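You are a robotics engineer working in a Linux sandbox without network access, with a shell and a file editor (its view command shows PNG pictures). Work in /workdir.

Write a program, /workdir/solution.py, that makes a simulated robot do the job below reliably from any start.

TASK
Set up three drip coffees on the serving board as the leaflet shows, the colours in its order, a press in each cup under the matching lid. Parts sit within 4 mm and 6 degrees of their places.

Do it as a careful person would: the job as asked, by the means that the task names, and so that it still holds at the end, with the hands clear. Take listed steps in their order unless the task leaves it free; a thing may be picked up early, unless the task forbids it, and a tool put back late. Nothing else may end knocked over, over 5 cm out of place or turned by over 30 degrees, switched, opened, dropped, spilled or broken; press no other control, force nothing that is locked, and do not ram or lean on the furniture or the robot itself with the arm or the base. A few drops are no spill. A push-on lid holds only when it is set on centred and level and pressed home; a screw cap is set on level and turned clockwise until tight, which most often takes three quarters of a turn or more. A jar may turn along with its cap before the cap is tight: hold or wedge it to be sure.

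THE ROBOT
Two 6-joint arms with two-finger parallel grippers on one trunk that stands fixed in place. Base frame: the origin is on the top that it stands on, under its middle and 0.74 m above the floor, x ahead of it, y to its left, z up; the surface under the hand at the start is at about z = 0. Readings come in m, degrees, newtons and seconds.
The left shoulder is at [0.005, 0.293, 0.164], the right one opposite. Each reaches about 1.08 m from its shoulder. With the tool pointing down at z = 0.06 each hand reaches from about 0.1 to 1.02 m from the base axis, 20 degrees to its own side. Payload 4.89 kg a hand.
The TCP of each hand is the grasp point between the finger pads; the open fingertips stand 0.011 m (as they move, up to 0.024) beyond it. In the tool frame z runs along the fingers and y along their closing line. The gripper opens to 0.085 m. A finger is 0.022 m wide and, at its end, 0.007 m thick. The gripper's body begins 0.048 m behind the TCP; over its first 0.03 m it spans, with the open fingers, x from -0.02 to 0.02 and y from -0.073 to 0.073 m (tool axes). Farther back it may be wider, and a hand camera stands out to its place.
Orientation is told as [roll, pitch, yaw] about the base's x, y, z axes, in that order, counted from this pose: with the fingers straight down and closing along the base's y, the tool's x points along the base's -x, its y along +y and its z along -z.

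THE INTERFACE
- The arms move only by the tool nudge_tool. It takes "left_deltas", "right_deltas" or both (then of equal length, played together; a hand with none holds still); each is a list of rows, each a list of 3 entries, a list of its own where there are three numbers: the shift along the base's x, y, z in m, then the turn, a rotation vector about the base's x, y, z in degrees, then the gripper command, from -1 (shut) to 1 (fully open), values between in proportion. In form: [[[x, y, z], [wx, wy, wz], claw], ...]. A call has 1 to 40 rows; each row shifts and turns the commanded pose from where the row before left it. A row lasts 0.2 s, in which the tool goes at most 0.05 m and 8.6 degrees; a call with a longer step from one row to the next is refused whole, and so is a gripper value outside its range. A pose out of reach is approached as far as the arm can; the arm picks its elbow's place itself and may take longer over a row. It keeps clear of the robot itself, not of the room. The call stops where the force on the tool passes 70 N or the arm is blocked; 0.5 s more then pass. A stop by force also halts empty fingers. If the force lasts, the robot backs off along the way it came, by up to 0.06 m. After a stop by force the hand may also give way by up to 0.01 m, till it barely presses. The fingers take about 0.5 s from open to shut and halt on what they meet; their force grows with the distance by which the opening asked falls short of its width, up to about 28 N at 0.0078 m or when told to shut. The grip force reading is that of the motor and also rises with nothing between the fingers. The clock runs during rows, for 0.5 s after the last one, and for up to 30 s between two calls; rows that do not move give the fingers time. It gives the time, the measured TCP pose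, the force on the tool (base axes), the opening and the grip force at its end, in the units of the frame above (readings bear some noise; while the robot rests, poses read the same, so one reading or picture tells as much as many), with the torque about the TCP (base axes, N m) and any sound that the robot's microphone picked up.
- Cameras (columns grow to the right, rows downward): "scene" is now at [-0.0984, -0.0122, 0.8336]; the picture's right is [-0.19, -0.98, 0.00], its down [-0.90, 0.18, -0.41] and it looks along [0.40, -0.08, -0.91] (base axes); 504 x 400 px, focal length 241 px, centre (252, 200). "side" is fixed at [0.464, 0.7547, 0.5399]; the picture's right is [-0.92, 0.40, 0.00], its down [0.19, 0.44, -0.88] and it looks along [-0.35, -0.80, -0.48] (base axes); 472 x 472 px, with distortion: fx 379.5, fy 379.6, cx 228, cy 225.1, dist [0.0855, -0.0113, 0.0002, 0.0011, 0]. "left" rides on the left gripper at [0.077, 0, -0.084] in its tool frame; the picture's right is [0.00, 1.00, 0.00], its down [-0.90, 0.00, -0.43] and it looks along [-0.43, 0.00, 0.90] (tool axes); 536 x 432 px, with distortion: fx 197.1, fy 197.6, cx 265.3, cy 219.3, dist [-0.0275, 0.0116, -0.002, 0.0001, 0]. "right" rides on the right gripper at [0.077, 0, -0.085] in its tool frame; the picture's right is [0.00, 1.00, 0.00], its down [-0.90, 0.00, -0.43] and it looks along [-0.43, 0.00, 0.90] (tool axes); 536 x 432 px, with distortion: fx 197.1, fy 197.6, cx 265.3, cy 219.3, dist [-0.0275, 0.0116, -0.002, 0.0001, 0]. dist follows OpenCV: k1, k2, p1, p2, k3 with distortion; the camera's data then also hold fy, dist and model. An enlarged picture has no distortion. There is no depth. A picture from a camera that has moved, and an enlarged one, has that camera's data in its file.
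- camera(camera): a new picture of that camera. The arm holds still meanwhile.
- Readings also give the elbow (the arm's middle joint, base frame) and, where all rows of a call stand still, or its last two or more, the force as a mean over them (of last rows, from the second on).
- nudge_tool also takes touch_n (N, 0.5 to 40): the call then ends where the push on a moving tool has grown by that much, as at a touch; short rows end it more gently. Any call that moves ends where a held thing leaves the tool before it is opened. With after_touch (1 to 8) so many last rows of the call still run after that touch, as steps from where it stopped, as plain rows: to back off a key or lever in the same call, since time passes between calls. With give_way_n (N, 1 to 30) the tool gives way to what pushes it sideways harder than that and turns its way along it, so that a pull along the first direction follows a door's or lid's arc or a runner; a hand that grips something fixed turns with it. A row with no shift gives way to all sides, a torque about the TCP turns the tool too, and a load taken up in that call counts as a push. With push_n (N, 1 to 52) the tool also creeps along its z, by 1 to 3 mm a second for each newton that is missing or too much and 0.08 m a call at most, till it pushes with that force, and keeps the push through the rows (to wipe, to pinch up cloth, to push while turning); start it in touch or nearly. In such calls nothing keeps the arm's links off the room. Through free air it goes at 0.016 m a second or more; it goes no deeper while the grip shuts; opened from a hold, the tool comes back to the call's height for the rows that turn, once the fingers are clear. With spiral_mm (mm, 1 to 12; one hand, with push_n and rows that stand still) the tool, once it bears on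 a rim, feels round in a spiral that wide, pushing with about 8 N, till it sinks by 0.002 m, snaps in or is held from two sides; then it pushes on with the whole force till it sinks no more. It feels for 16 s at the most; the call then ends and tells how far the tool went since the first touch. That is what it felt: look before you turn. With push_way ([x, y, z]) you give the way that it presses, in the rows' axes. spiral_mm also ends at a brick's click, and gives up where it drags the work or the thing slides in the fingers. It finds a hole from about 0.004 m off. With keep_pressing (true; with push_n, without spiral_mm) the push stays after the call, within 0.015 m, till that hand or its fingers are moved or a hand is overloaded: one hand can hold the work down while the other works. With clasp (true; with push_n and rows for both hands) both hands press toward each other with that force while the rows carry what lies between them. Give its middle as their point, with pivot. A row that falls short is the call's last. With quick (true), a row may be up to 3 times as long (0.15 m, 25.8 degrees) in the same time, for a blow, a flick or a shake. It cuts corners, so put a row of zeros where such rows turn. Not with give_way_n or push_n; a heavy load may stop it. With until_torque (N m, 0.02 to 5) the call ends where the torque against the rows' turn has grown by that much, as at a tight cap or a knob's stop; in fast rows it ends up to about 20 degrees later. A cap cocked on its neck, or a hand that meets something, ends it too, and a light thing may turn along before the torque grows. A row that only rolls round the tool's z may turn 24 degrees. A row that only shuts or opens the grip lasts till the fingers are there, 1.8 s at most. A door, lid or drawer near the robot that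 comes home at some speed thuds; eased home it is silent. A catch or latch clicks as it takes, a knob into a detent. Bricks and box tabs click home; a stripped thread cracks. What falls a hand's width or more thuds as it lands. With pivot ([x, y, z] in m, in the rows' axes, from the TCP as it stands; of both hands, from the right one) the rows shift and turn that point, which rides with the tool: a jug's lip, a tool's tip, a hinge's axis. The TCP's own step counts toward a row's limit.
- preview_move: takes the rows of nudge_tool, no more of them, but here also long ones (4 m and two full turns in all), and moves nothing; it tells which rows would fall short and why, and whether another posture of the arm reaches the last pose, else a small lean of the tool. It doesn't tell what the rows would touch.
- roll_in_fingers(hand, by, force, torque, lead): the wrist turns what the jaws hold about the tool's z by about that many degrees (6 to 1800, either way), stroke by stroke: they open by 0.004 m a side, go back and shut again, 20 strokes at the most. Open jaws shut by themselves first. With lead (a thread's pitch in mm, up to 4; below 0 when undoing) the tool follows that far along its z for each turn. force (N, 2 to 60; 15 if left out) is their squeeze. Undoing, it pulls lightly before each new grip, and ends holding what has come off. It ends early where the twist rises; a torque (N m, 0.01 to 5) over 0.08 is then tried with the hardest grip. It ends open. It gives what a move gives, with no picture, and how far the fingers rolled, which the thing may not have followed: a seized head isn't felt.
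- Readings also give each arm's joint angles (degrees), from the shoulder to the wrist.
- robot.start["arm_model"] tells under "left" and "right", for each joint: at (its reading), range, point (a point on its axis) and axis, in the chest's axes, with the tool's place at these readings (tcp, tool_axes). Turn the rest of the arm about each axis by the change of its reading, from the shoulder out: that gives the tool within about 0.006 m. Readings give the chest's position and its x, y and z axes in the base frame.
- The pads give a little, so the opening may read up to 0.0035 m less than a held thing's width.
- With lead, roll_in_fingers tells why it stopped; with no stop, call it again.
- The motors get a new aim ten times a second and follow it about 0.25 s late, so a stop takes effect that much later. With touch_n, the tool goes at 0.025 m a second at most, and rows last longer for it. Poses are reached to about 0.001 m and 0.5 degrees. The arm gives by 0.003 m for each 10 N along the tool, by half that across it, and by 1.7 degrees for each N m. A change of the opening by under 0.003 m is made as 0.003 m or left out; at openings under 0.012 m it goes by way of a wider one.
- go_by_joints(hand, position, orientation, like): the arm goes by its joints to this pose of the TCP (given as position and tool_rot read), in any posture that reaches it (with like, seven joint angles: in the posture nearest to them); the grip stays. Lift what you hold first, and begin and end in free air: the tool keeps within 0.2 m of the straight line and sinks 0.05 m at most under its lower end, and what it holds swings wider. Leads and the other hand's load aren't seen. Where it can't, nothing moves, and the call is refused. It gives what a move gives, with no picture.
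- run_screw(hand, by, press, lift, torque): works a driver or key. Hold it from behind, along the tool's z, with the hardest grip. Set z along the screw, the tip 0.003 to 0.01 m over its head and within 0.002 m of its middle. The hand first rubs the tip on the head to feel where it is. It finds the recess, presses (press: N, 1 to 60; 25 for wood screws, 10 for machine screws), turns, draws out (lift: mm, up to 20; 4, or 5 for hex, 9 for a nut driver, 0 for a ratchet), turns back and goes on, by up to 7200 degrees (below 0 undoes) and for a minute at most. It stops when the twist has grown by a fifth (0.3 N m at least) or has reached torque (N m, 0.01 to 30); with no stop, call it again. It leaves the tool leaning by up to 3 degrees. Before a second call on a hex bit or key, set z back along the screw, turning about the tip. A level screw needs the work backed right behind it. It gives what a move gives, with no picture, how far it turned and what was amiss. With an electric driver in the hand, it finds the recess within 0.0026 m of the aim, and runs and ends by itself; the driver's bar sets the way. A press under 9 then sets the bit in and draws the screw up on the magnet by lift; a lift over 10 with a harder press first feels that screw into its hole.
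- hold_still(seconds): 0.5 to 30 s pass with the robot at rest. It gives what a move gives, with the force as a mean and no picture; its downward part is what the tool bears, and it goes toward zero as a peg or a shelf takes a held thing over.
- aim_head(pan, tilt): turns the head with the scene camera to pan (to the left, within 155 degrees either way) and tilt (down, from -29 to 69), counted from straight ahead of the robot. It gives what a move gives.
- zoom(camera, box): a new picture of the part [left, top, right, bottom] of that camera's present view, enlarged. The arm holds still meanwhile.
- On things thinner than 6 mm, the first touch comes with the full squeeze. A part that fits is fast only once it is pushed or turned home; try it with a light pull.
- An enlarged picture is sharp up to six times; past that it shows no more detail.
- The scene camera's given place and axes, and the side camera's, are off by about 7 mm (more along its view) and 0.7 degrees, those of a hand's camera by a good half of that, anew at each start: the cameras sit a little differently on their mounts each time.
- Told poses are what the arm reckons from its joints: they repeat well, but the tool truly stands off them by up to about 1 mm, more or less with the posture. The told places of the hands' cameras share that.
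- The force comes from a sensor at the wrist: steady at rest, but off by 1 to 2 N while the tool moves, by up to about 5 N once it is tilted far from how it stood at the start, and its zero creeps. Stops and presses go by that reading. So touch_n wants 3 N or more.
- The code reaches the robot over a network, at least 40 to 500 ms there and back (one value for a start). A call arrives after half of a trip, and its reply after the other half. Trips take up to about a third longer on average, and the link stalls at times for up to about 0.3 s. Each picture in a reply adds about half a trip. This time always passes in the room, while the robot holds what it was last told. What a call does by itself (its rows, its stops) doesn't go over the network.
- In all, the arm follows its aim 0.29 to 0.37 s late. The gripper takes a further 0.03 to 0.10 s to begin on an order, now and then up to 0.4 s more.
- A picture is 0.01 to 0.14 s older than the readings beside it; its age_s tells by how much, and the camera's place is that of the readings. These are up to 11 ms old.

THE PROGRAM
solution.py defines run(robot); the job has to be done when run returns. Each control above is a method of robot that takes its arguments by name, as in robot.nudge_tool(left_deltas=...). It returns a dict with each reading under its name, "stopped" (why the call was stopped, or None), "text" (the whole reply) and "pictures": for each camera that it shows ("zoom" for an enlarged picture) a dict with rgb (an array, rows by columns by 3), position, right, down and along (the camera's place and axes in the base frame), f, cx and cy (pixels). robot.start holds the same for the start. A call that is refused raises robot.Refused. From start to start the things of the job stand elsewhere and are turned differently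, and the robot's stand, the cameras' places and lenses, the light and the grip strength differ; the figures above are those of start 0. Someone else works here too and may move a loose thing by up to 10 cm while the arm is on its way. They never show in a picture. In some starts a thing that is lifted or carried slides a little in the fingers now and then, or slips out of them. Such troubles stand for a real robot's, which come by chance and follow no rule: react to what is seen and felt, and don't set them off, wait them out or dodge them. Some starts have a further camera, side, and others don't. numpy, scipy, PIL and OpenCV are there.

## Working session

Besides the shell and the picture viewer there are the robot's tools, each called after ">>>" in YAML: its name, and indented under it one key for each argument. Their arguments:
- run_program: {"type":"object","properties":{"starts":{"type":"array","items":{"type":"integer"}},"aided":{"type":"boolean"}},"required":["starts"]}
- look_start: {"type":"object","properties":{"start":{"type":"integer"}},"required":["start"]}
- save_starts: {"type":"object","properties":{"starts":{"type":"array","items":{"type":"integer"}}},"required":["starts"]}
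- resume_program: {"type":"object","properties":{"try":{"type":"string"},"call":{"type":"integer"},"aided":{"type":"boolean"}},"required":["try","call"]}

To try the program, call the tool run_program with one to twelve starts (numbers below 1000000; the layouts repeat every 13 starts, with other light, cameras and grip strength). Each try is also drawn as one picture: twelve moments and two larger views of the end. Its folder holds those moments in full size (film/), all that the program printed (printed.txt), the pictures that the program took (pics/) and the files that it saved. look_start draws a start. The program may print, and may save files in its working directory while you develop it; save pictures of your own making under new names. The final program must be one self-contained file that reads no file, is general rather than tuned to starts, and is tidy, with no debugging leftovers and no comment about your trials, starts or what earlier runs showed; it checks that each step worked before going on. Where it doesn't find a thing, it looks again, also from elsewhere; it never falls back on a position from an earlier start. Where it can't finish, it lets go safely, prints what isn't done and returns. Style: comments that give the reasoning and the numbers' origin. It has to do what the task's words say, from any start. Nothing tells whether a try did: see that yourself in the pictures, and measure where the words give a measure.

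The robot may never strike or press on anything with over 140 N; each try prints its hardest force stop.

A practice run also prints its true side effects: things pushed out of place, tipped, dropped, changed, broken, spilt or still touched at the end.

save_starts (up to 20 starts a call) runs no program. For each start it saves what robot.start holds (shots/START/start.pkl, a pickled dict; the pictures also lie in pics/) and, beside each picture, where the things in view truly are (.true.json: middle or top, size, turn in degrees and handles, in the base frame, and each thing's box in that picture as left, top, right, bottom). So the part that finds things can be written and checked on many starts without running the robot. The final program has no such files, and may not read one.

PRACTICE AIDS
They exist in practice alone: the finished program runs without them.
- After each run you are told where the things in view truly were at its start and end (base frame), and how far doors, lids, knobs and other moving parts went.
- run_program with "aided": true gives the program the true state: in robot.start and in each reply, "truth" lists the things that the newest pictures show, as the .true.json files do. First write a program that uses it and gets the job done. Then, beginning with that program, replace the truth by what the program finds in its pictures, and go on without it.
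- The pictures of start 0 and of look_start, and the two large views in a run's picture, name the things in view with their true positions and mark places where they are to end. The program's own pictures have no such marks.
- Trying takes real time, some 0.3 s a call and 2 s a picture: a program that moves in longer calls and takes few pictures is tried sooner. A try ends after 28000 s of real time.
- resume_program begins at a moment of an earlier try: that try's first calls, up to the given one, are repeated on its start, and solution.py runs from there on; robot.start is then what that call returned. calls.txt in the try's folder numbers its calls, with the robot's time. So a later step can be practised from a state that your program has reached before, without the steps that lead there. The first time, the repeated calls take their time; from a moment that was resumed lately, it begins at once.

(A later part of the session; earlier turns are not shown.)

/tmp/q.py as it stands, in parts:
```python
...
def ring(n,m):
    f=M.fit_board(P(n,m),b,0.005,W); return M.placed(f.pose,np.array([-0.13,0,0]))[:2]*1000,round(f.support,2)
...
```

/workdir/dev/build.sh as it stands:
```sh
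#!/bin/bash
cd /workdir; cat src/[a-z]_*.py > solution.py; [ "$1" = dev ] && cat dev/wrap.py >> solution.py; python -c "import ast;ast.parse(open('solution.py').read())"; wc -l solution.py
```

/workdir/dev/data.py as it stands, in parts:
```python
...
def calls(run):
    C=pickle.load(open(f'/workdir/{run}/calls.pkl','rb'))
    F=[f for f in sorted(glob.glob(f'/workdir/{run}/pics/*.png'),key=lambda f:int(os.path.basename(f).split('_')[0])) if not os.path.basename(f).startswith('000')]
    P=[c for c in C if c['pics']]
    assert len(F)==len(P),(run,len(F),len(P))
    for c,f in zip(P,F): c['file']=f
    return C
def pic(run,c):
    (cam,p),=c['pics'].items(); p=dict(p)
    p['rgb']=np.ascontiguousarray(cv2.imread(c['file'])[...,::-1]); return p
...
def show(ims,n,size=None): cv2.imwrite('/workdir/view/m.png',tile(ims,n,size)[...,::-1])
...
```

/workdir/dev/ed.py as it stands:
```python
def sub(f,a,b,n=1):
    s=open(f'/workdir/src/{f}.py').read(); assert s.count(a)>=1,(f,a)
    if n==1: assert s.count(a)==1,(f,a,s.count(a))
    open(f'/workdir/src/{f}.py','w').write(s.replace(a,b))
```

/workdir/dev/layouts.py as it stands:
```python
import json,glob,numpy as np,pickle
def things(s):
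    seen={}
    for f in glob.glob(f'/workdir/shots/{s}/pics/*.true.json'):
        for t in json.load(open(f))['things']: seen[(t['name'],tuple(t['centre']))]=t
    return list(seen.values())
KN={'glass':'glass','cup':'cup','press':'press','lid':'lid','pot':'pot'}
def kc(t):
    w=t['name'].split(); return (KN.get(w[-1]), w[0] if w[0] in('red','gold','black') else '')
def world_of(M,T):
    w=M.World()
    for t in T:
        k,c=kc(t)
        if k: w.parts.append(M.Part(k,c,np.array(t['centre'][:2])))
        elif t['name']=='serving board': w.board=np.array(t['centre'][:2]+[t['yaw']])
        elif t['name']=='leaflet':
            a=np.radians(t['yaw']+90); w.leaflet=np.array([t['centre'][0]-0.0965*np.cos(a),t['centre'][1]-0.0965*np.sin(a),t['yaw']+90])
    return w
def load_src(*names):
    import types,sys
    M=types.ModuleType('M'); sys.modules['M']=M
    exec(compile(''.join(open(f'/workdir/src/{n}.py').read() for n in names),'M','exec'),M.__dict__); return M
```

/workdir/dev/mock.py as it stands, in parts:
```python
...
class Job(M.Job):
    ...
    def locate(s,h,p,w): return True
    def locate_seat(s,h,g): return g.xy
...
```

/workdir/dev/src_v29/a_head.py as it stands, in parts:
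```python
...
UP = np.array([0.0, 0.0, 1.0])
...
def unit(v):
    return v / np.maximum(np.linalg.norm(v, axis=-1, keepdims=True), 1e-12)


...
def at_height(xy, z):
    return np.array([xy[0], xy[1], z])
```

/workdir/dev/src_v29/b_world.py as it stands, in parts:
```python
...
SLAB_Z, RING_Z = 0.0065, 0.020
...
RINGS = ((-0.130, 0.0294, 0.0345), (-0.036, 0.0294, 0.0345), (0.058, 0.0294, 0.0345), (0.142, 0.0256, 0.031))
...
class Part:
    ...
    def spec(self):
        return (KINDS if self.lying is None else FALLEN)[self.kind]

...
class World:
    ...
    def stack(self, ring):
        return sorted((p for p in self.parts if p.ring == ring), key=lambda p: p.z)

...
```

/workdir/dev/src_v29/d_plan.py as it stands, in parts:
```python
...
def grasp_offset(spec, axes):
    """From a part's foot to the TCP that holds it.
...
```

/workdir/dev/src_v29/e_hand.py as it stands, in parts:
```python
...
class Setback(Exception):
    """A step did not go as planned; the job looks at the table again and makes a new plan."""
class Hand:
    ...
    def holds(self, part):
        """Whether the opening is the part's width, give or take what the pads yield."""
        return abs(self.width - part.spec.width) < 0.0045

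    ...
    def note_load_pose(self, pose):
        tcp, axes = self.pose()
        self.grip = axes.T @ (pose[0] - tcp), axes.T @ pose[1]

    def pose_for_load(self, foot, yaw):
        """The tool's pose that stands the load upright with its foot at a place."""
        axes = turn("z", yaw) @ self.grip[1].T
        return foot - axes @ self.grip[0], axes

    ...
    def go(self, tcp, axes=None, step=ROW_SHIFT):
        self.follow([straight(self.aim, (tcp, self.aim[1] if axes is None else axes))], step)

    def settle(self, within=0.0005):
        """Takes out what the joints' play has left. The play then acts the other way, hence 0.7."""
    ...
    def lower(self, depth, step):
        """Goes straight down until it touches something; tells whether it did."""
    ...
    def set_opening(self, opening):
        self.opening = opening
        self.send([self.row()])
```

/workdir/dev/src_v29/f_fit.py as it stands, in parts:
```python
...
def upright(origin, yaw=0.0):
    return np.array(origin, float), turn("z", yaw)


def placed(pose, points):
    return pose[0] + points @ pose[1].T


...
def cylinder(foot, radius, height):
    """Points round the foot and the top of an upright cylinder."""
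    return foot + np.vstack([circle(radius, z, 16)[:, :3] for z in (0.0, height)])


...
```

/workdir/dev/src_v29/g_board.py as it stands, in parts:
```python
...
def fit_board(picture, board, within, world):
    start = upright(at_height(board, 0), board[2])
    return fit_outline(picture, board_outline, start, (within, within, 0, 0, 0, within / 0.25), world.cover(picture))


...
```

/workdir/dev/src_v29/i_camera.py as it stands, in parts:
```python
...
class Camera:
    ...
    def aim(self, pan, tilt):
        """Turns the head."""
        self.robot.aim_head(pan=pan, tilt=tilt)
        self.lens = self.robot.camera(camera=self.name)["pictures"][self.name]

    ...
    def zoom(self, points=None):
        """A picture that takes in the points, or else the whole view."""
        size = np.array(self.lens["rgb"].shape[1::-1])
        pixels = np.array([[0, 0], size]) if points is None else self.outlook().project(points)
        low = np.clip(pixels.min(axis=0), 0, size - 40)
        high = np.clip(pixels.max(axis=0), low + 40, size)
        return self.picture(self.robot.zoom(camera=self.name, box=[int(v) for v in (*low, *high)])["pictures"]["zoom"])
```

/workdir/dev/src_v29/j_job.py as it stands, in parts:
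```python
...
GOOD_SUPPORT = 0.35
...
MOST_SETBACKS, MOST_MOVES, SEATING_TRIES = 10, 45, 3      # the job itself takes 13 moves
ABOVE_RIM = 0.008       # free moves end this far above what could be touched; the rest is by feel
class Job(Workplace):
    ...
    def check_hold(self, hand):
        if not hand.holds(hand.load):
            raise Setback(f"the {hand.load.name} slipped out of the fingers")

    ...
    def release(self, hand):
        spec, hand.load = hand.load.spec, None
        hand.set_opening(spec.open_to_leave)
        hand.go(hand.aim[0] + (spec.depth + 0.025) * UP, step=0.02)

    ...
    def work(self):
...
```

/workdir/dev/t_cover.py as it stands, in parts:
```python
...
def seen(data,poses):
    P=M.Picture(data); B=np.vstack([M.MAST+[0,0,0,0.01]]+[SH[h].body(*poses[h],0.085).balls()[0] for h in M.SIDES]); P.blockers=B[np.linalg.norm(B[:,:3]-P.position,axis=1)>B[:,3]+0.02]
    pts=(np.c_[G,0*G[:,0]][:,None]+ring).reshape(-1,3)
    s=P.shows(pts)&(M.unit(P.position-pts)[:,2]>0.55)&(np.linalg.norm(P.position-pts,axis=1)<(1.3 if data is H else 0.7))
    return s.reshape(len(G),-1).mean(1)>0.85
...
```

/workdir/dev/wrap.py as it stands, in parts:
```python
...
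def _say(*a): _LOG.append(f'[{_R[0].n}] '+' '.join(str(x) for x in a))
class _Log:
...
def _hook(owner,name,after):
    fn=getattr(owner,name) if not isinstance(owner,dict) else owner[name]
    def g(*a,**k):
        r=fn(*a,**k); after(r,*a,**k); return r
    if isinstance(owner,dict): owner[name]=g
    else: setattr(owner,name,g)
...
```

```bash
cd /workdir && cat > /tmp/e.py <<'E'
import sys; sys.path.insert(0,'/workdir/dev')
from ed import sub
sub('b_world','''    lying: float = None  # the yaw that a fallen part's top end points to; None while it stands
''','''    lying: float = None  # the yaw that a fallen part's top end points to; None while it stands
    # From its ring's axis to its middle. It is summed up the stack, as the two hands' reckonings differ by 2 mm.
    astray: np.ndarray = field(default_factory=lambda: np.zeros(2))
''')
sub('j_job','''        """Measures the middle of what a part goes into: a ring, or the glass or cup in that ring."""
        holders = [part for part in self.world.stack(goal.ring) if part.kind in ("glass", "cup")]
        if holders:
            return holders[-1].xy if self.locate(hand, holders[-1], 0.005) else None
        picture = self.cameras[hand.side].zoom(cylinder(at_height(goal.xy, 0), 0.06, RING_Z))
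        fit = fit_board(picture, self.world.board, 0.005, self.world)
        return placed(fit.pose, np.array([RINGS[goal.ring][0], 0, 0]))[:2] if fit.support > GOOD_SUPPORT else None
''','''        """Sets a goal over what the part goes into, a ring or the glass or cup in it; tells whether that showed."""
        holders = [part for part in self.world.stack(goal.ring) if part.kind in ("glass", "cup")]
        if holders:
            holder = holders[-1]
            there = self.locate(hand, holder, 0.005)
            # So that errors do not add up, the aim is halfway back to the ring's axis. A lid's play is 1.6 mm.
            back = unit(holder.astray) * min(np.linalg.norm(holder.astray), 0.0016) / 2
            goal.xy, goal.astray = holder.xy - back, holder.astray - back
            return there
        picture = self.cameras[hand.side].zoom(cylinder(at_height(goal.xy, 0), 0.06, RING_Z))
        fit = fit_board(picture, self.world.board, 0.005, self.world)
        if fit.support > GOOD_SUPPORT:
            goal.xy = placed(fit.pose, np.array([RINGS[goal.ring][0], 0, 0]))[:2]
        return fit.support > GOOD_SUPPORT
''')
sub('j_job','''ABOVE_RIM = 0.008       # free moves end this far above what could be touched; the rest is by feel
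''','''ABOVE_RIM = 0.008       # free moves end this far above what could be touched; the rest is by feel
MOST_ASTRAY = 0.0025    # the task's 4 mm, less 0.5 mm of measuring error for each of a stack's three levels
''')
sub('j_job','''        rise = spec.depth + ABOVE_RIM
        hand.go(part.foot + offset + rise * UP)
        if not self.locate(hand, part, 0.006):
''','''        hand.go(part.foot + offset + (spec.depth + ABOVE_RIM) * UP)
        if not self.locate(hand, part, 0.006):
''')
sub('j_job','''        hand.go(part.foot + offset + rise * UP)
        hand.settle()
        if hand.lower(rise, 0.005):
            raise Setback(f"a finger met something on the way down to the {part.name}")
        hand.set_opening(spec.open_to_hold)
        if not hand.holds(part):
            hand.set_opening(spec.open_to_take)
            raise Setback(f"the fingers missed the {part.name}")
        hand.load = part
        hand.note_load_pose(upright(part.foot, plan.take_yaw))
        hand.go(hand.aim[0] + 0.03 * UP, step=0.015)
        return True
''','''        self.grasp(hand, part, plan.take_yaw)
        hand.go(hand.aim[0] + 0.03 * UP, step=0.015)
        return True

    def grasp(self, hand, part, yaw):
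        """Goes down round a part that has just been measured from close above, and closes the fingers."""
        opening, rise = hand.opening, part.spec.depth + ABOVE_RIM
        hand.go(part.foot + grasp_offset(part.spec, hand.aim[1]) + rise * UP)
        hand.settle()
        if hand.lower(rise, 0.005):
            raise Setback(f"a finger met something on the way down to the {part.name}")
        hand.set_opening(part.spec.open_to_hold)
        if not hand.holds(part):
            hand.set_opening(opening)
            raise Setback(f"the fingers missed the {part.name}")
        hand.load = part
        hand.note_load_pose(upright(part.foot, yaw))
''')
sub('j_job','''            if goal.ring is not None:
                seat = self.locate_seat(hand, goal)
                if seat is None:
                    self.board_measured = False
                    raise Setback(f"the seat for the {part.name} does not show where it was")
                goal.xy = seat
''','''            if goal.ring is not None and not self.locate_seat(hand, goal):
                self.board_measured = False
                raise Setback(f"the seat for the {part.name} does not show where it was")
''')
sub('j_job','''        if not self.leave_at(hand, goal):
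            raise Setback(f"the {part.name} does not show where it was put")

    def leave_at(self, hand, goal):
        """Lets go of the load; tells whether it then shows at its goal."""
        part = hand.load
        part.xy, part.z, part.ring = goal.xy, goal.z, goal.ring
        self.release(hand)
        part.seen = self.locate(hand, part, 0.003)
        return part.seen
''','''        self.leave_at(hand, goal)
        for _ in range(SEATING_TRIES - 1):
            if part.seen and np.linalg.norm(part.astray) > MOST_ASTRAY:
                self.move_over(hand, plan)
        if not part.seen:
            raise Setback(f"the {part.name} does not show where it was put")

    def leave_at(self, hand, goal):
        """Lets go of the load, and measures whether and where it then stands."""
        part = hand.load
        part.xy, part.z, part.ring = goal.xy, goal.z, goal.ring
        self.release(hand)
        part.seen = self.locate(hand, part, 0.003)
        if part.ring is not None:
            part.astray = goal.astray + part.xy - goal.xy

    def move_over(self, hand, plan):
        """Takes a seated part again and sets it where it was meant to go. 3 mm up, it is still in its seat."""
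        self.grasp(hand, plan.part, plan.leave_yaw)
        hand.go(*hand.pose_for_load(plan.goal.foot + 0.003 * UP, plan.leave_yaw))
        hand.settle()
        hand.lower(0.008, 0.002)
        self.check_hold(hand)
        self.leave_at(hand, plan.goal)
''')
sub('j_job','''            job.work()
            print("Done: three drip coffees and the sugar pot stand on the board.")
''','''            job.work()
            astray = [part.name for part in job.world.parts if np.linalg.norm(part.astray) > 0.004]
            print(f"Not done: over 4 mm off its place: {', '.join(astray)}." if astray
                  else "Done: three drip coffees and the sugar pot stand on the board.")
''')
E
python /tmp/e.py; grep -n "locate_seat\|def locate\|leave_at" dev/mock.py dev/wrap.py dev/topple.py
```

```text
dev/mock.py:24:    def locate(s,h,p,w): return True
dev/mock.py:25:    def locate_seat(s,h,g): return g.xy
dev/mock.py:26:    def locate_load(s,h): return True
dev/wrap.py:38:_hook(Workplace,'locate_seat',lambda r,s,h,g:_say('  seat',f'{_FITS[-1].support:.2f}',None if r is None else np.round((r-s.world.ring_xy(g.ring))*1000,1)))
```

```bash
cd /workdir && sed -i "s/def locate_seat(s,h,g): return g.xy/def locate_seat(s,h,g): return True/" dev/mock.py && sed -i "s/None if r is None else np.round((r-s.world.ring_xy(g.ring))\*1000,1)))/np.round((g.xy-s.world.ring_xy(g.ring))*1000,1),r,'aim',np.round(g.astray*1000,1)))/" dev/wrap.py && cat >> dev/wrap.py <<'E'
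_hook(Job,'leave_at',lambda r,s,h,g:_say('  ASTRAY',g.name,[np.round(p.astray*1000,1) for p in s.world.parts if p.kind==g.kind and p.ring==g.ring and g.ring is not None]))
_hook(Job,'move_over',lambda r,s,h,p:_say('  MOVED OVER',p.part.name,p.take_lean))
E
dev/build.sh dev && echo "MOST_ASTRAY=0.0007" >> solution.py
```

```text
1957 solution.py
```

>>> run_program:
  starts: [2601,2608,2611]
  aided: true

```text
start 2601: the program ran to its end; ended at 748 s after 395 calls; force stops 0; side effects: none; picture: runs/033_start2601/film.png
truly, at the start (base frame, m): serving board middle [0.15, 0.077, 0.01], turned 94.0 degrees; coffee glass middle [0.298, 0.325, 0.039], turned -6.0 degrees; gold phin cup middle [0.416, 0.367, 0.032], turned 37.0 degrees; phin press middle [0.163, -0.344, 0.023], turned -100.0 degrees; gold phin lid middle [0.053, -0.189, 0.019], turned 90.0 degrees; coffee glass middle [0.189, 0.353, 0.039], turned 135.0 degrees; black phin cup middle [0.395, 0.523, 0.032], turned 0.0 degrees; phin press middle [0.309, -0.233, 0.023], turned -67.0 degrees; black phin lid middle [0.457, -0.175, 0.019], turned -53.0 degrees; coffee glass middle [0.26, 0.52, 0.039], turned 47.0 degrees; red phin cup middle [0.307, 0.175, 0.032], turned -151.0 degrees; phin press middle [0.388, -0.276, 0.023], turned 80.0 degrees; red phin lid middle [0.318, -0.43, 0.019], turned -10.0 degrees; sugar pot middle [0.306, -0.07, 0.031], turned -39.0 degrees; leaflet middle [0.62, 0.087, 0.133], turned -90.0 degrees
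truly, at the end (base frame, m): serving board middle [0.15, 0.077, 0.01], turned 94.0 degrees; coffee glass middle [0.147, 0.135, 0.047], turned -78.0 degrees; gold phin cup middle [0.159, -0.052, 0.111], turned -33.0 degrees; phin press middle [0.148, 0.134, 0.127], turned -151.0 degrees; gold phin lid middle [0.159, -0.052, 0.155], turned 91.0 degrees; coffee glass middle [0.158, -0.052, 0.047], turned 135.0 degrees; black phin cup middle [0.153, 0.042, 0.111], turned -91.0 degrees; phin press middle [0.158, -0.052, 0.127], turned -67.0 degrees; black phin lid middle [0.154, 0.041, 0.155], turned -56.0 degrees; coffee glass middle [0.152, 0.042, 0.047], turned -53.0 degrees; red phin cup middle [0.148, 0.135, 0.111], turned -161.0 degrees; phin press middle [0.154, 0.041, 0.127], turned 78.0 degrees; red phin lid middle [0.148, 0.134, 0.155], turned 79.0 degrees; sugar pot middle [0.141, 0.219, 0.039], turned -27.0 degrees; burner ear middle [0.24, -0.926, 0.05], turned 90.0 degrees; burner ear middle [0.239, -1.004, 0.05], turned -90.0 degrees
Done: three drip coffees and the sugar pot stand on the board.
real 965

start 2608: the program ran to its end; ended at 1219 s after 751 calls; force stops 0; side effects: none; picture: runs/033_start2608/film.png
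truly, at the start (base frame, m): serving board middle [0.262, -0.103, 0.01], turned -91.0 degrees; coffee glass middle [0.49, 0.273, 0.039], turned -114.0 degrees; gold phin cup middle [0.289, 0.39, 0.032], turned 45.0 degrees; phin press middle [0.133, -0.267, 0.023], turned -1.0 degrees; gold phin lid middle [0.168, -0.518, 0.019], turned 125.0 degrees; coffee glass middle [0.15, 0.326, 0.039], turned -119.0 degrees; black phin cup middle [0.109, 0.115, 0.032], turned -13.0 degrees; phin press middle [0.203, -0.416, 0.023], turned 158.0 degrees; black phin lid middle [0.383, -0.065, 0.019], turned 20.0 degrees; coffee glass middle [0.415, 0.091, 0.039], turned -81.0 degrees; red phin cup middle [0.109, -0.074, 0.032], turned 171.0 degrees; phin press middle [0.42, -0.271, 0.023], turned -62.0 degrees; red phin lid middle [0.367, -0.539, 0.019], turned -166.0 degrees; sugar pot middle [0.416, -0.15, 0.031], turned 175.0 degrees; leaflet middle [0.623, -0.001, 0.133], turned -84.0 degrees; burner ear middle [0.241, -1.126, 0.05], turned 90.0 degrees
truly, at the end (base frame, m): serving board middle [0.262, -0.103, 0.01], turned -91.0 degrees; coffee glass middle [0.263, -0.068, 0.047], turned -154.0 degrees; gold phin cup middle [0.266, 0.027, 0.111], turned -15.0 degrees; phin press middle [0.265, -0.068, 0.127], turned 131.0 degrees; gold phin lid middle [0.48, -0.059, 0.018], turned -58.0 degrees; coffee glass middle [0.261, -0.162, 0.047], turned -119.0 degrees; black phin cup middle [0.263, -0.069, 0.111], turned -41.0 degrees; phin press middle [0.266, 0.026, 0.127], turned -133.0 degrees; black phin lid middle [0.265, -0.069, 0.155], turned 23.0 degrees; coffee glass middle [0.265, 0.027, 0.047], turned -91.0 degrees; red phin cup middle [0.261, -0.162,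 0.111], turned 111.0 degrees; phin press middle [0.261, -0.162, 0.127], turned -42.0 degrees; red phin lid middle [0.261, -0.163, 0.155], turned -109.0 degrees; sugar pot middle [0.416, -0.15, 0.031], turned 175.0 degrees
Setback: the right hand was stopped: stopped in row 23 (right hand): the held thing left the tool; the commanded pose is now the measured one.
Setback: no gold lid is to be found.
Setback: no gold lid is to be found.
Setback: the gold lid is no longer where it was.
Setback: no gold lid is to be found.
Setback: the gold lid is no longer where it was.
Setback: no gold lid is to be found.
Not done: gold lid, pot.
real 1501

start 2611: the program ran to its end; ended at 815 s after 430 calls; force stops 0; side effects: none; picture: runs/033_start2611/film.png
truly, at the start (base frame, m): serving board middle [0.25, 0.1, 0.01], turned -90.0 degrees; coffee glass middle [0.151, 0.535, 0.039], turned 145.0 degrees; gold phin cup middle [0.422, 0.258, 0.032], turned -88.0 degrees; phin press middle [0.063, -0.101, 0.023], turned 97.0 degrees; gold phin lid middle [0.232, -0.253, 0.019], turned -127.0 degrees; coffee glass middle [0.177, 0.367, 0.039], turned -154.0 degrees; black phin cup middle [0.357, 0.543, 0.032], turned 76.0 degrees; phin press middle [0.445, -0.028, 0.023], turned -99.0 degrees; black phin lid middle [0.347, -0.27, 0.019], turned 55.0 degrees; coffee glass middle [0.468, 0.412, 0.039], turned 18.0 degrees; red phin cup middle [0.413, 0.103, 0.032], turned 158.0 degrees; phin press middle [0.406, -0.118, 0.023], turned 27.0 degrees; red phin lid middle [0.059, -0.228, 0.019], turned 123.0 degrees; sugar pot middle [0.081, 0.13, 0.031], turned -13.0 degrees; leaflet middle [0.645, 0.148, 0.133], turned -93.0 degrees
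truly, at the end (base frame, m): serving board middle [0.251, 0.1, 0.01], turned -90.0 degrees; coffee glass middle [0.25, 0.135, 0.047], turned 174.0 degrees; gold phin cup middle [0.25, 0.229, 0.111], turned -86.0 degrees; phin press middle [0.25, 0.136, 0.127], turned 88.0 degrees; gold phin lid middle [0.25, 0.229, 0.155], turned -156.0 degrees; coffee glass middle [0.25, 0.042, 0.047], turned -74.0 degrees; black phin cup middle [0.25, 0.134, 0.111], turned -4.0 degrees; phin press middle [0.249, 0.041, 0.127], turned -99.0 degrees; black phin lid middle [0.25, 0.135, 0.155], turned 65.0 degrees; coffee glass middle [0.25, 0.229, 0.047], turned -2.0 degrees; red phin cup middle [0.25, 0.042, 0.111], turned 148.0 degrees; phin press middle [0.25, 0.229, 0.127], turned 27.0 degrees; red phin lid middle [0.249, 0.042, 0.155], turned 143.0 degrees; sugar pot middle [0.251, -0.043, 0.039], turned -32.0 degrees; burner ear middle [0.24, -0.926, 0.05], turned 90.0 degrees; burner ear middle [0.239, -1.004, 0.05], turned -90.0 degrees
Setback: the left hand was stopped: out of reach.
Done: three drip coffees and the sugar pot stand on the board.
real 1024
```

```bash
cd /workdir && python dev/rep.py 033 | cut -c1-220; for s in 2601 2608 2611; do grep "ASTRAY\|MOVED" runs/033_start$s/log.txt | sed 's/array//g' | cut -c1-70 | tr -s ' ' | tr '\n' ';'; echo; echo; done; grep -n "PLAN\|SETBACK\|!!\|SURVEY\|fallen\|stood" runs/033_start2608/log.txt | tail -24 | cut -c1-230; cat > /tmp/q.py <<'E'
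import sys; sys.path.insert(0,'/workdir/dev')
from data import *
run='runs/033_start2608'; C=calls(run)
i=[k for k,c in enumerate(C) if 'left the tool' in (c['reply'].get('stopped') or '')][0]
print(C[i]['reply']['right_position'],C[i]['reply']['right_tool_rot']); print(np.round([r[0] for r in C[i]['args']['right_deltas']],3)[:24].tolist())
ims=[];seen=set()
for c in C[i:]:
    if c['pics'] and c['name']=='zoom':
        for t in c['reply'].get('truth',[]):
            if t['name']=='gold phin lid':
                seen.add((tuple(t['centre']),t['tilt'],t['yaw'],tuple(t['foot_top_z'])))
                l,tp,r,b=t['box']; im=pic(run,c)['rgb']; m=20
                if r-l>35: ims.append(im[max(tp-m,0):b+m,max(l-m,0):r+m])
print(seen,len(ims)); ims.sort(key=lambda i:-i.shape[0]); show(ims[:18:1],6,220)
E
python /tmp/q.py
```

```text
runs/033_start2601 min seat 0.73 load 0.61 fit 0.04 lowered False 0 plans 16
     [52]   take False 0.0825
     [75]   take False 0.0825
runs/033_start2608 min seat 0.64 load 0.51 fit 0.07 lowered False 0 plans 16
     [266]   take False 0.0408
     [419] SETBACK the right hand was stopped: stopped in row 23 (right hand): the held thing left the tool; the commanded pose is now the measured one
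     [482] SETBACK no gold lid is to be found
     [545] SETBACK no gold lid is to be found
     [587] SETBACK the gold lid is no longer where it was
     [648] SETBACK no gold lid is to be found
     [688] SETBACK the gold lid is no longer where it was
     [749] SETBACK no gold lid is to be found
[72] ASTRAY glass [([-0.4, 0.2])];[96] ASTRAY glass [([-0.3, 0.4])];[119] ASTRAY glass [([ 0.1, -0. ])];[140] ASTRAY red cup [([-0.4, 0.8])];[148] ASTRAY red cup [([-0.1, 0.1])];[148] MOVED OVER red cup 0.0;[170] ASTRAY gold cup [([ 0.2, -0.3])];[191] ASTRAY black cup [([-0.3, 0.5])];[214] ASTRAY press [([-0.2, -0.2])];[233] ASTRAY press [([-0.6, 0.5])];[244] ASTRAY press [([0.4, 1.2])];[244] MOVED OVER press 0.0;[255] ASTRAY press [([0.8, 0.2])];[255] MOVED OVER press 0.0;[272] ASTRAY press [];[290] ASTRAY press [([ 1.1, -0.7])];[299] ASTRAY press [([-0.3, 1.3])];[299] MOVED OVER press 0.0;[310] ASTRAY press [([ 0.4, -0.5])];[310] MOVED OVER press 0.0;[329] ASTRAY gold lid [([ 0.2, -0.1])];[348] ASTRAY black lid [([-0.1, 0.4])];[369] ASTRAY red lid [([-0.1, -0.1])];[388] ASTRAY pot [([-0.2, 0.2])];

[75] ASTRAY glass [([0.5, 0.1])];[96] ASTRAY glass [([-0.2, -0.2])];[123] ASTRAY glass [([0.3, 0.9])];[131] ASTRAY glass [([-0.7, -0.7])];[131] MOVED OVER glass 36.0;[142] ASTRAY glass [([-0.1, -1.1])];[142] MOVED OVER glass 36.0;[160] ASTRAY red cup [([ 0.3, -0.1])];[180] ASTRAY black cup [([-0.8, -0.3])];[191] ASTRAY black cup [([ 0.2, -0.8])];[191] MOVED OVER black cup 0.0;[203] ASTRAY black cup [([ 0.1, -0.7])];[203] MOVED OVER black cup 0.0;[226] ASTRAY gold cup [([-0.1, 1. ])];[236] ASTRAY gold cup [([-0.3, -0.2])];[236] MOVED OVER gold cup 12.0;[257] ASTRAY press [([-0.4, 0.4])];[285] ASTRAY press [([0.2, 0.2])];[307] ASTRAY press [];[327] ASTRAY press [([-0.9, -0.1])];[337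] ASTRAY press [([ 1. , -0.6])];[337] MOVED OVER press 0.0;[345] ASTRAY press [([ 0.8, -0.6])];[345] MOVED OVER press 0.0;[364] ASTRAY black lid [([-0.6, -0.5])];[372] ASTRAY black lid [([ 0.9, -0.9])];[372] MOVED OVER black lid 0.0;[383] ASTRAY black lid [([ 1.2, -0.4])];[383] MOVED OVER black lid 0.0;[407] ASTRAY red lid [([-0.3, -0.3])];

[79] ASTRAY glass [([-0.1, -0.5])];[136] ASTRAY glass [([0.1, 0.2])];[158] ASTRAY glass [([0.5, 0.4])];[178] ASTRAY gold cup [([ 0.1, -0.5])];[199] ASTRAY red cup [([ 0.3, -0.3])];[223] ASTRAY black cup [([-0.1, -0.5])];[244] ASTRAY press [([-0.4, 0.1])];[269] ASTRAY press [([-0.3, 0.2])];[292] ASTRAY press [([ 0.1, -0.3])];[319] ASTRAY red lid [([-0.3, 0.2])];[337] ASTRAY black lid [([-0.7, 0.1])];[347] ASTRAY black lid [([-0.7, -0.3])];[347] MOVED OVER black lid 0.0;[355] ASTRAY black lid [([0.2, 0.1])];[355] MOVED OVER black lid 0.0;[377] ASTRAY gold lid [([ 1.1, -0.3])];[386] ASTRAY gold lid [([ 0.4, -0.1])];[386] MOVED OVER gold lid 12.0;[411] ASTRAY pot [([-0.8, -0.3])];[419] ASTRAY pot [([ 1.5, -1.1])];[419] MOVED OVER pot 0.0;[427] ASTRAY pot [([ 1.6, -1. ])];[427] MOVED OVER pot 0.0;

123:[307] PLAN press [ 0.3397 -0.3997] -> 0 [0.2632 0.0251] right park 120.0 lean 0.0 -20.0 50.0 0.2
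139:[345] PLAN black lid [ 0.3827 -0.0647] -> 1 [ 0.2626 -0.0689] right park 120.0 lean 0.0 40.0 40.0 0.0
155:[383] PLAN red lid [ 0.3688 -0.5396] -> 2 [ 0.2621 -0.1629] right park 120.0 lean 0.0 -40.0 20.0 0.2
165:[407] PLAN gold lid [ 0.1699 -0.5178] -> 0 [0.2632 0.0251] right park 120.0 lean 24.0 -10.0 50.0 3.5
169:[419]   !! nudge_tool heard: thud / stopped in row 23 (right hand): the held thing left the tool; the commanded pose is now the measured one
170:[419] SETBACK the right hand was stopped: stopped in row 23 (right hand): the held thing left the tool; the commanded pose is now the measured one
207:[482]   fallen gold lid 36 []
208:[482] SURVEYED ['gold', 'black', 'red'] [  0.2624  -0.1049 269.6566] [ 0.5349 -0.004   6.3009] [('pot', [0.416, -0.147])]
209:[482] SETBACK no gold lid is to be found
246:[545]   fallen gold lid 36 []
247:[545] SURVEYED ['gold', 'black', 'red'] [  0.2624  -0.1049 269.6566] [ 0.5349 -0.004   6.3009] [('pot', [0.416, -0.147])]
248:[545] SETBACK no gold lid is to be found
269:[582] SURVEYED ['gold', 'black', 'red'] [  0.2624  -0.1049 269.6566] [ 0.5349 -0.004   6.3009] [('pot', [0.415, -0.15]), ('gold lid', [0.479, -0.058])]
270:[582] PLAN gold lid [ 0.4787 -0.058 ] -> 0 [0.2632 0.0251] right park 120.0 lean 0.0 30.0 50.0 0.1
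272:[587] SETBACK the gold lid is no longer where it was
307:[648]   fallen gold lid 34 []
308:[648] SURVEYED ['gold', 'black', 'red'] [  0.2624  -0.1049 269.6566] [ 0.5349 -0.004   6.3009] [('pot', [0.415, -0.147])]
309:[648] SETBACK no gold lid is to be found
330:[685] SURVEYED ['gold', 'black', 'red'] [  0.2624  -0.1049 269.6566] [ 0.5349 -0.004   6.3009] [('pot', [0.415, -0.15]), ('gold lid', [0.479, -0.058])]
331:[685] PLAN gold lid [ 0.479 -0.058] -> 0 [0.2632 0.0251] left park 120.0 lean 0.0 -40.0 -40.0 0.5
333:[688] SETBACK the gold lid is no longer where it was
368:[749]   fallen gold lid 34 []
369:[749] SURVEYED ['gold', 'black', 'red'] [  0.2624  -0.1049 269.6566] [ 0.5349 -0.004   6.3009] [('pot', [0.416, -0.148])]
370:[749] SETBACK no gold lid is to be found
[0.3778, -0.0126, 0.1988] [-1.0, 23.8, 43.4]
[[0.0, 0.0, 0.009], [0.0, 0.0, 0.02], [0.0, 0.0, 0.026], [0.0, 0.0, 0.02], [0.0, 0.0, 0.009], [0.014, -0.002, 0.0], [0.032, 0.0, 0.0], [0.04, 0.009, 0.0], [0.037, 0.017, 0.0], [0.033, 0.024, 0.0], [0.029, 0.029, 0.0], [0.024, 0.033, 0.0], [0.019, 0.036, 0.0], [0.015, 0.038, 0.0], [0.01, 0.039, 0.0], [0.005, 0.04, 0.002], [0.001, 0.04, 0.006], [-0.003, 0.04, 0.006], [-0.007, 0.04, 0.006], [-0.01, 0.039, 0.005], [-0.013, 0.038, 0.005], [-0.017, 0.037, 0.005], [-0.02, 0.035, 0.005], [-0.023, 0.034, 0.005]]Traceback (most recent call last):
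  File "/workdir/dev/rep.py", line 14, in <module>
    s=[k for k in c['args'] if 'deltas' in k][0][:-7]; g=[k for k in C[:i] if k['tag'][:2]==('set_opening','take')][-1]
                                                         ~~~~~~~~~~~~~~~~~~~~~~~~~~~~~~~~~~~~~~~~~~~~~~~~~~~~~~~~~~^^^^
IndexError: list index out of range
Traceback (most recent call last):
  File "/tmp/q.py", line 12, in <module>
    l,tp,r,b=t['box']; im=pic(run,c)['rgb']; m=20
             ~^^^^^^^
KeyError: 'box'
```

View /workdir/view/m.png

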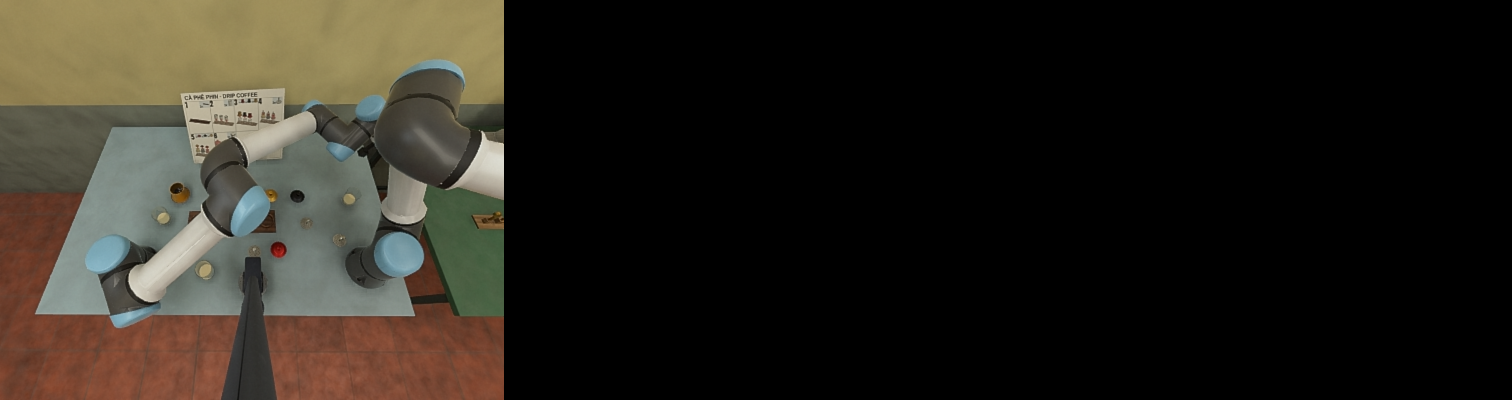

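```bash
cd /workdir && sed -i "s/k\['tag'\]\[:2\]==('set_opening','take')/k['tag'][:2] in (('set_opening','take'),('set_opening','grasp'))/" dev/rep.py && cat > /tmp/q.py <<'E'
import sys; sys.path.insert(0,'/workdir/dev')
from data import *
run='runs/033_start2608'; C=calls(run)
i=[k for k,c in enumerate(C) if 'left the tool' in (c['reply'].get('stopped') or '')][0]
ims=[];seen=set()
for c in C[i:]:
    if c['pics'] and c['name']=='zoom':
        for t in c['reply'].get('truth',[]):
            if t['name']=='gold phin lid':
                seen.add((tuple(t['centre']),t['tilt'],t['yaw'],tuple(t['foot_top_z']),tuple(t['size'])))
                p=pic(run,c); d=np.array(t['centre'])-p['position']; z=d@p['along']
                u,v=p['cx']+p['f']*(d@p['right'])/z,p['cy']+p['f']*(d@p['down'])/z; m=int(p['f']*0.05/z)
                if m<u<p['rgb'].shape[1]-m and m<v<p['rgb'].shape[0]-m: ims.append(p['rgb'][int(v)-m:int(v)+m,int(u)-m:int(u)+m])
print(seen,len(ims)); ims.sort(key=lambda i:-i.shape[0]); show(ims[:12:1],6,220)
E
python /tmp/q.py
```

```text
{((0.48, -0.059, 0.018), 131, -58.0, (-0.02, 0.056), (0.063, 0.063, 0.037))} 40
```

View /workdir/view/m.png

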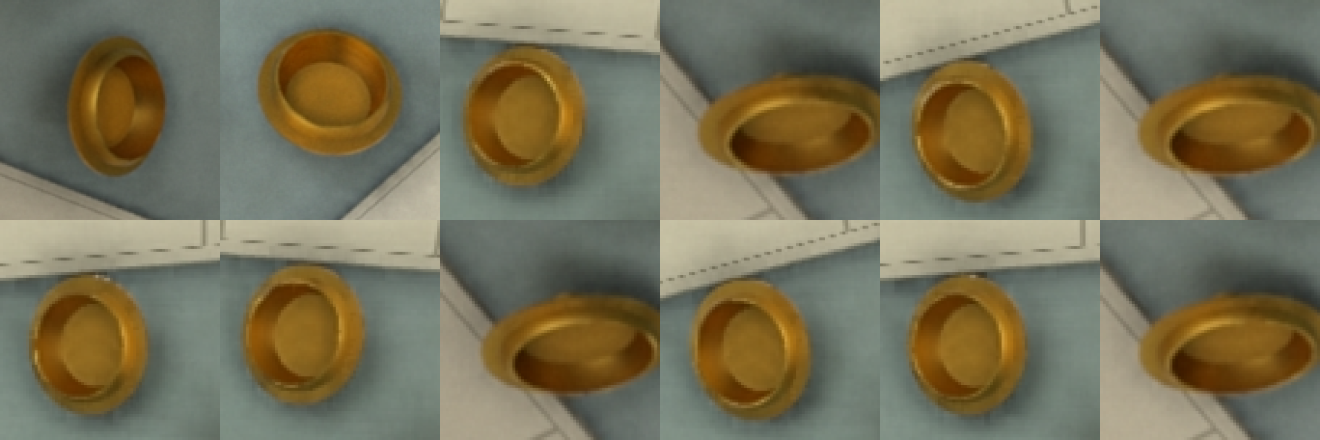

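```bash
cd /workdir; wc -l src/*; cat src/a_head.py src/b_world.py
```

```text
    49 src/a_head.py
   164 src/b_world.py
   132 src/c_arm.py
   275 src/d_plan.py
   150 src/e_hand.py
   202 src/f_fit.py
    64 src/g_board.py
    85 src/g_shapes.py
   205 src/h_find.py
    40 src/i_camera.py
   533 src/j_job.py
  1899 total
"""Set up three drip coffees (phin filters) on the serving board, as the leaflet shows.

The leaflet's steps are: a glass into each large ring, a cup onto each glass in the drawn order
of colours, a press into each cup, the matching lid onto each cup, the sugar pot into the small ring.

Outline
  1. The head camera surveys the table and reads the colour order off the leaflet.
  2. Each hand camera's mounting error is measured on the board, whose shape is known.
  3. Each part is moved by the hand and the hand posture that leave the most room. It is looked at
     again just before the grasp, measured in the fingers, lowered by touch and looked at once more.
  4. After any setback, such as a part that slips, the table is surveyed anew. A part that has fallen
     on its side is stood up before the job goes on.

Lengths are in metres and angles in degrees unless a name says otherwise. The sizes of the parts,
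the board and the gripper were measured in enlarged pictures.
"""
import itertools
from collections import Counter
from contextlib import suppress
from dataclasses import dataclass, field
from functools import cached_property, reduce

import cv2
import numpy as np
from scipy import ndimage
from scipy.optimize import least_squares
from scipy.spatial.transform import Rotation

UP = np.array([0.0, 0.0, 1.0])
SIDES = ("left", "right")
COLOURS = ("red", "gold", "black")


def turn(axis, degrees):
    """Rotation matrix (or a stack of them) about one of the base's axes."""
    return Rotation.from_euler(axis, degrees, degrees=True).as_matrix()


def unit(v):
    return v / np.maximum(np.linalg.norm(v, axis=-1, keepdims=True), 1e-12)


def wrap(degrees):
    return (degrees + 180.0) % 360.0 - 180.0


def at_height(xy, z):
    return np.array([xy[0], xy[1], z])


# ---------------------------------------------------------------------------------------------
# The parts, the board and the leaflet
# ---------------------------------------------------------------------------------------------

@dataclass(frozen=True)
class Kind:
    """A kind of part. All are round; heights count from the part's foot."""
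    height: float
    blocks: tuple       # upright cylinders (radius, top) that enclose it
    width: float        # the opening that is read when it is held
    tip_z: float        # where the fingertips are when it is held
    open_to_take: float
    open_to_leave: float
    seat_z: float       # height of its foot above the table in the finished set
    entry: float        # how far above that it first meets its seat's rim

    @property
    def depth(self):
        """How far the fingers reach down it, and so how far it can slide before it is out."""
        return self.height - self.tip_z

    @property
    def open_to_hold(self):
        """The squeeze is full at 8 mm under the width. Jaws told to shut would shove a part that slips."""
        return self.width - 0.012 if self.width > 0.024 else 0.0


KINDS = {
    "glass": Kind(0.078, ((0.0295, 0.078),), 0.058, 0.049, 0.082, 0.072, 0.008, 0.012),
    "cup": Kind(0.064, ((0.0412, 0.011), (0.030, 0.064)), 0.0585, 0.036, 0.082, 0.072, 0.079, 0.006),
    # The fingers open only a little inside the cup, whose bore is 55 mm.
    "press": Kind(0.046, ((0.0255, 0.004), (0.006, 0.046)), 0.0117, 0.030, 0.040, 0.021, 0.104, 0.040),
    "lid": Kind(0.037, ((0.0315, 0.012), (0.02, 0.02), (0.008, 0.037)), 0.014, 0.0235, 0.042, 0.030, 0.136, 0.007),
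    "pot": Kind(0.061, ((0.026, 0.052), (0.007, 0.061)), 0.0515, 0.025, 0.076, 0.064, 0.008, 0.012),
}


@dataclass(frozen=True)
class FallenKind(Kind):
    """A kind of part as it lies after a fall. Its foot is then the spot under where it is held."""
    hold: float         # how far along its axis that is
    axis_z: float       # the axis's height there
    droop: float        # by how much its top end points downward


def fallen(width, hold, axis_z, droop):
    """One block encloses them all: a glass's foot is the farthest out, a cup's flange the highest."""
    return FallenKind(height=0.083, blocks=((0.07, 0.083),), width=width, tip_z=axis_z - 0.012, open_to_take=0.082,
                      open_to_leave=width + 0.016, seat_z=0.0, entry=0.0, hold=hold, axis_z=axis_z, droop=droop)


# A press is held across its disc. A lid is not listed: it is so flat that it rocks back onto its rim.
FALLEN = {"glass": fallen(0.058, 0.060, 0.030, -3.0), "cup": fallen(0.0585, 0.048, 0.032, 11.0),
          "press": fallen(0.051, 0.002, 0.024, 24.0), "pot": fallen(0.0515, 0.038, 0.027, -3.0)}

THE_SET = Counter({"glass": 3, "press": 3, "pot": 1, **{f"{c} {kind}": 1 for c in COLOURS for kind in ("cup", "lid")}})

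BOARD_HALF = (0.18, 0.05)
SLAB_Z, RING_Z = 0.0065, 0.020
# Each ring's place along the board, inner and outer radius. The board's axis points to the small one.
RINGS = ((-0.130, 0.0294, 0.0345), (-0.036, 0.0294, 0.0345), (0.058, 0.0294, 0.0345), (0.142, 0.0256, 0.031))
# The leaflet leans back by 30 degrees. The wall behind it is no nearer than the foot of its prop.
LEAFLET_HALF_WIDTH, LEAFLET_DEPTH, LEAFLET_TOP, LEAFLET_TO_WALL = 0.21, 0.151, 0.265, 0.19


@dataclass(eq=False)
class Part:
    kind: str
    colour: str         # "" for the kinds that come in one colour
    xy: np.ndarray
    z: float = 0.0
    ring: int = None    # which ring it has been set over; None while it is loose
    doubt: float = 0.0  # how far xy may be off
    seen: bool = True   # False for a part that went home by touch but does not show there
    lying: float = None  # the yaw that a fallen part's top end points to; None while it stands
    # From its ring's axis to its middle. It is summed up the stack, as the two hands' reckonings differ by 2 mm.
    astray: np.ndarray = field(default_factory=lambda: np.zeros(2))

    @property
    def spec(self):
        return (KINDS if self.lying is None else FALLEN)[self.kind]

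    @property
    def name(self):
        return f"{self.colour} {self.kind}".strip()

    @property
    def foot(self):
        return at_height(self.xy, self.z)


@dataclass
class World:
    parts: list = field(default_factory=list)
    board: np.ndarray = None      # x, y of its middle, and its yaw
    leaflet: np.ndarray = None    # x, y of the middle of its lower edge, and the yaw it leans back to

    def ring_xy(self, ring):
        return self.board[:2] + RINGS[ring][0] * turn("z", self.board[2])[:2, 0]

    def loose(self):
        return [p for p in self.parts if p.ring is None]

    def names(self):
        return Counter(p.name for p in self.parts if p.seen)

    def missing(self):
        return THE_SET - self.names()

    def tall_part_missing(self):
        """A cup counts too: on its side it is as tall as a glass."""
        return any(name.endswith(("glass", "cup")) for name in self.missing())

    def stack(self, ring):
        return sorted((p for p in self.parts if p.ring == ring), key=lambda p: p.z)

    def gap(self, balls, without=()):
        """Smallest gap between balls (N, K, 4) and the table or the things on it, for each of N poses."""
        x, y, z, r = np.moveaxis(balls, 2, 0)
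        return (reduce(np.minimum, self.distances(x, y, z, without), z) - r).min(axis=1)

    def clearing(self, spots, without=(), height=0.0):
        """How far each spot (N, 2), on the table or at a height, is from the nearest thing."""
        x, y = np.transpose(spots)
        return reduce(np.minimum, self.distances(x, y, height + 0 * x, without), np.ones(len(x)))

    def distances(self, x, y, z, without):
        """From points to each thing in turn."""
        for part in self.parts:
            for radius, top in part.spec.blocks if part not in without else ():
                sideways = np.hypot(x - part.xy[0], y - part.xy[1]) - radius
                yield np.hypot(np.maximum(sideways, 0), np.maximum(z - part.z - top, 0))
        if self.board is not None:
            along, across = self.local(self.board, x, y)
            yield np.max([np.abs(along) - BOARD_HALF[0], np.abs(across) - BOARD_HALF[1], z - RING_Z], axis=0)
        if self.leaflet is not None:
            behind, across = self.local(self.leaflet, x, y)
            before_face = (z * LEAFLET_DEPTH - behind * LEAFLET_TOP) / np.hypot(LEAFLET_DEPTH, LEAFLET_TOP)
            # Its place is known only from the head camera, hence the extra 15 mm.
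            yield np.max([before_face, np.abs(across) - LEAFLET_HALF_WIDTH, z - LEAFLET_TOP], axis=0) - 0.015
            yield self.leaflet[0] + LEAFLET_TO_WALL - x

    def covers(self, points, eye, without=()):
        """Which points have a part between them and the eye."""
        slope = (eye - points)[:, :2] / np.maximum(eye[2] - points[:, 2:], 1e-3)
        covered = np.zeros(len(points), bool)
        for part in self.parts:
            for radius, top in part.spec.blocks if part not in without else ():
                low, high = np.maximum(part.z - points[:, 2], 0), part.z + top - points[:, 2]
                apart = part.xy - points[:, :2]
                rise = np.clip((apart * slope).sum(axis=1) / ((slope ** 2).sum(axis=1) + 1e-9), low, high)
                covered |= (high > 0) & (np.linalg.norm(apart - rise[:, None] * slope, axis=1) < radius)
        return covered

    def cover(self, picture):
        """covers, for the eye of a picture."""
        return lambda points: self.covers(points, picture.position)

    @staticmethod
    def local(pose, x, y):
        c, s = np.cos(np.radians(pose[2])), np.sin(np.radians(pose[2]))
        return (x - pose[0]) * c + (y - pose[1]) * s, (y - pose[1]) * c - (x - pose[0]) * s
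```

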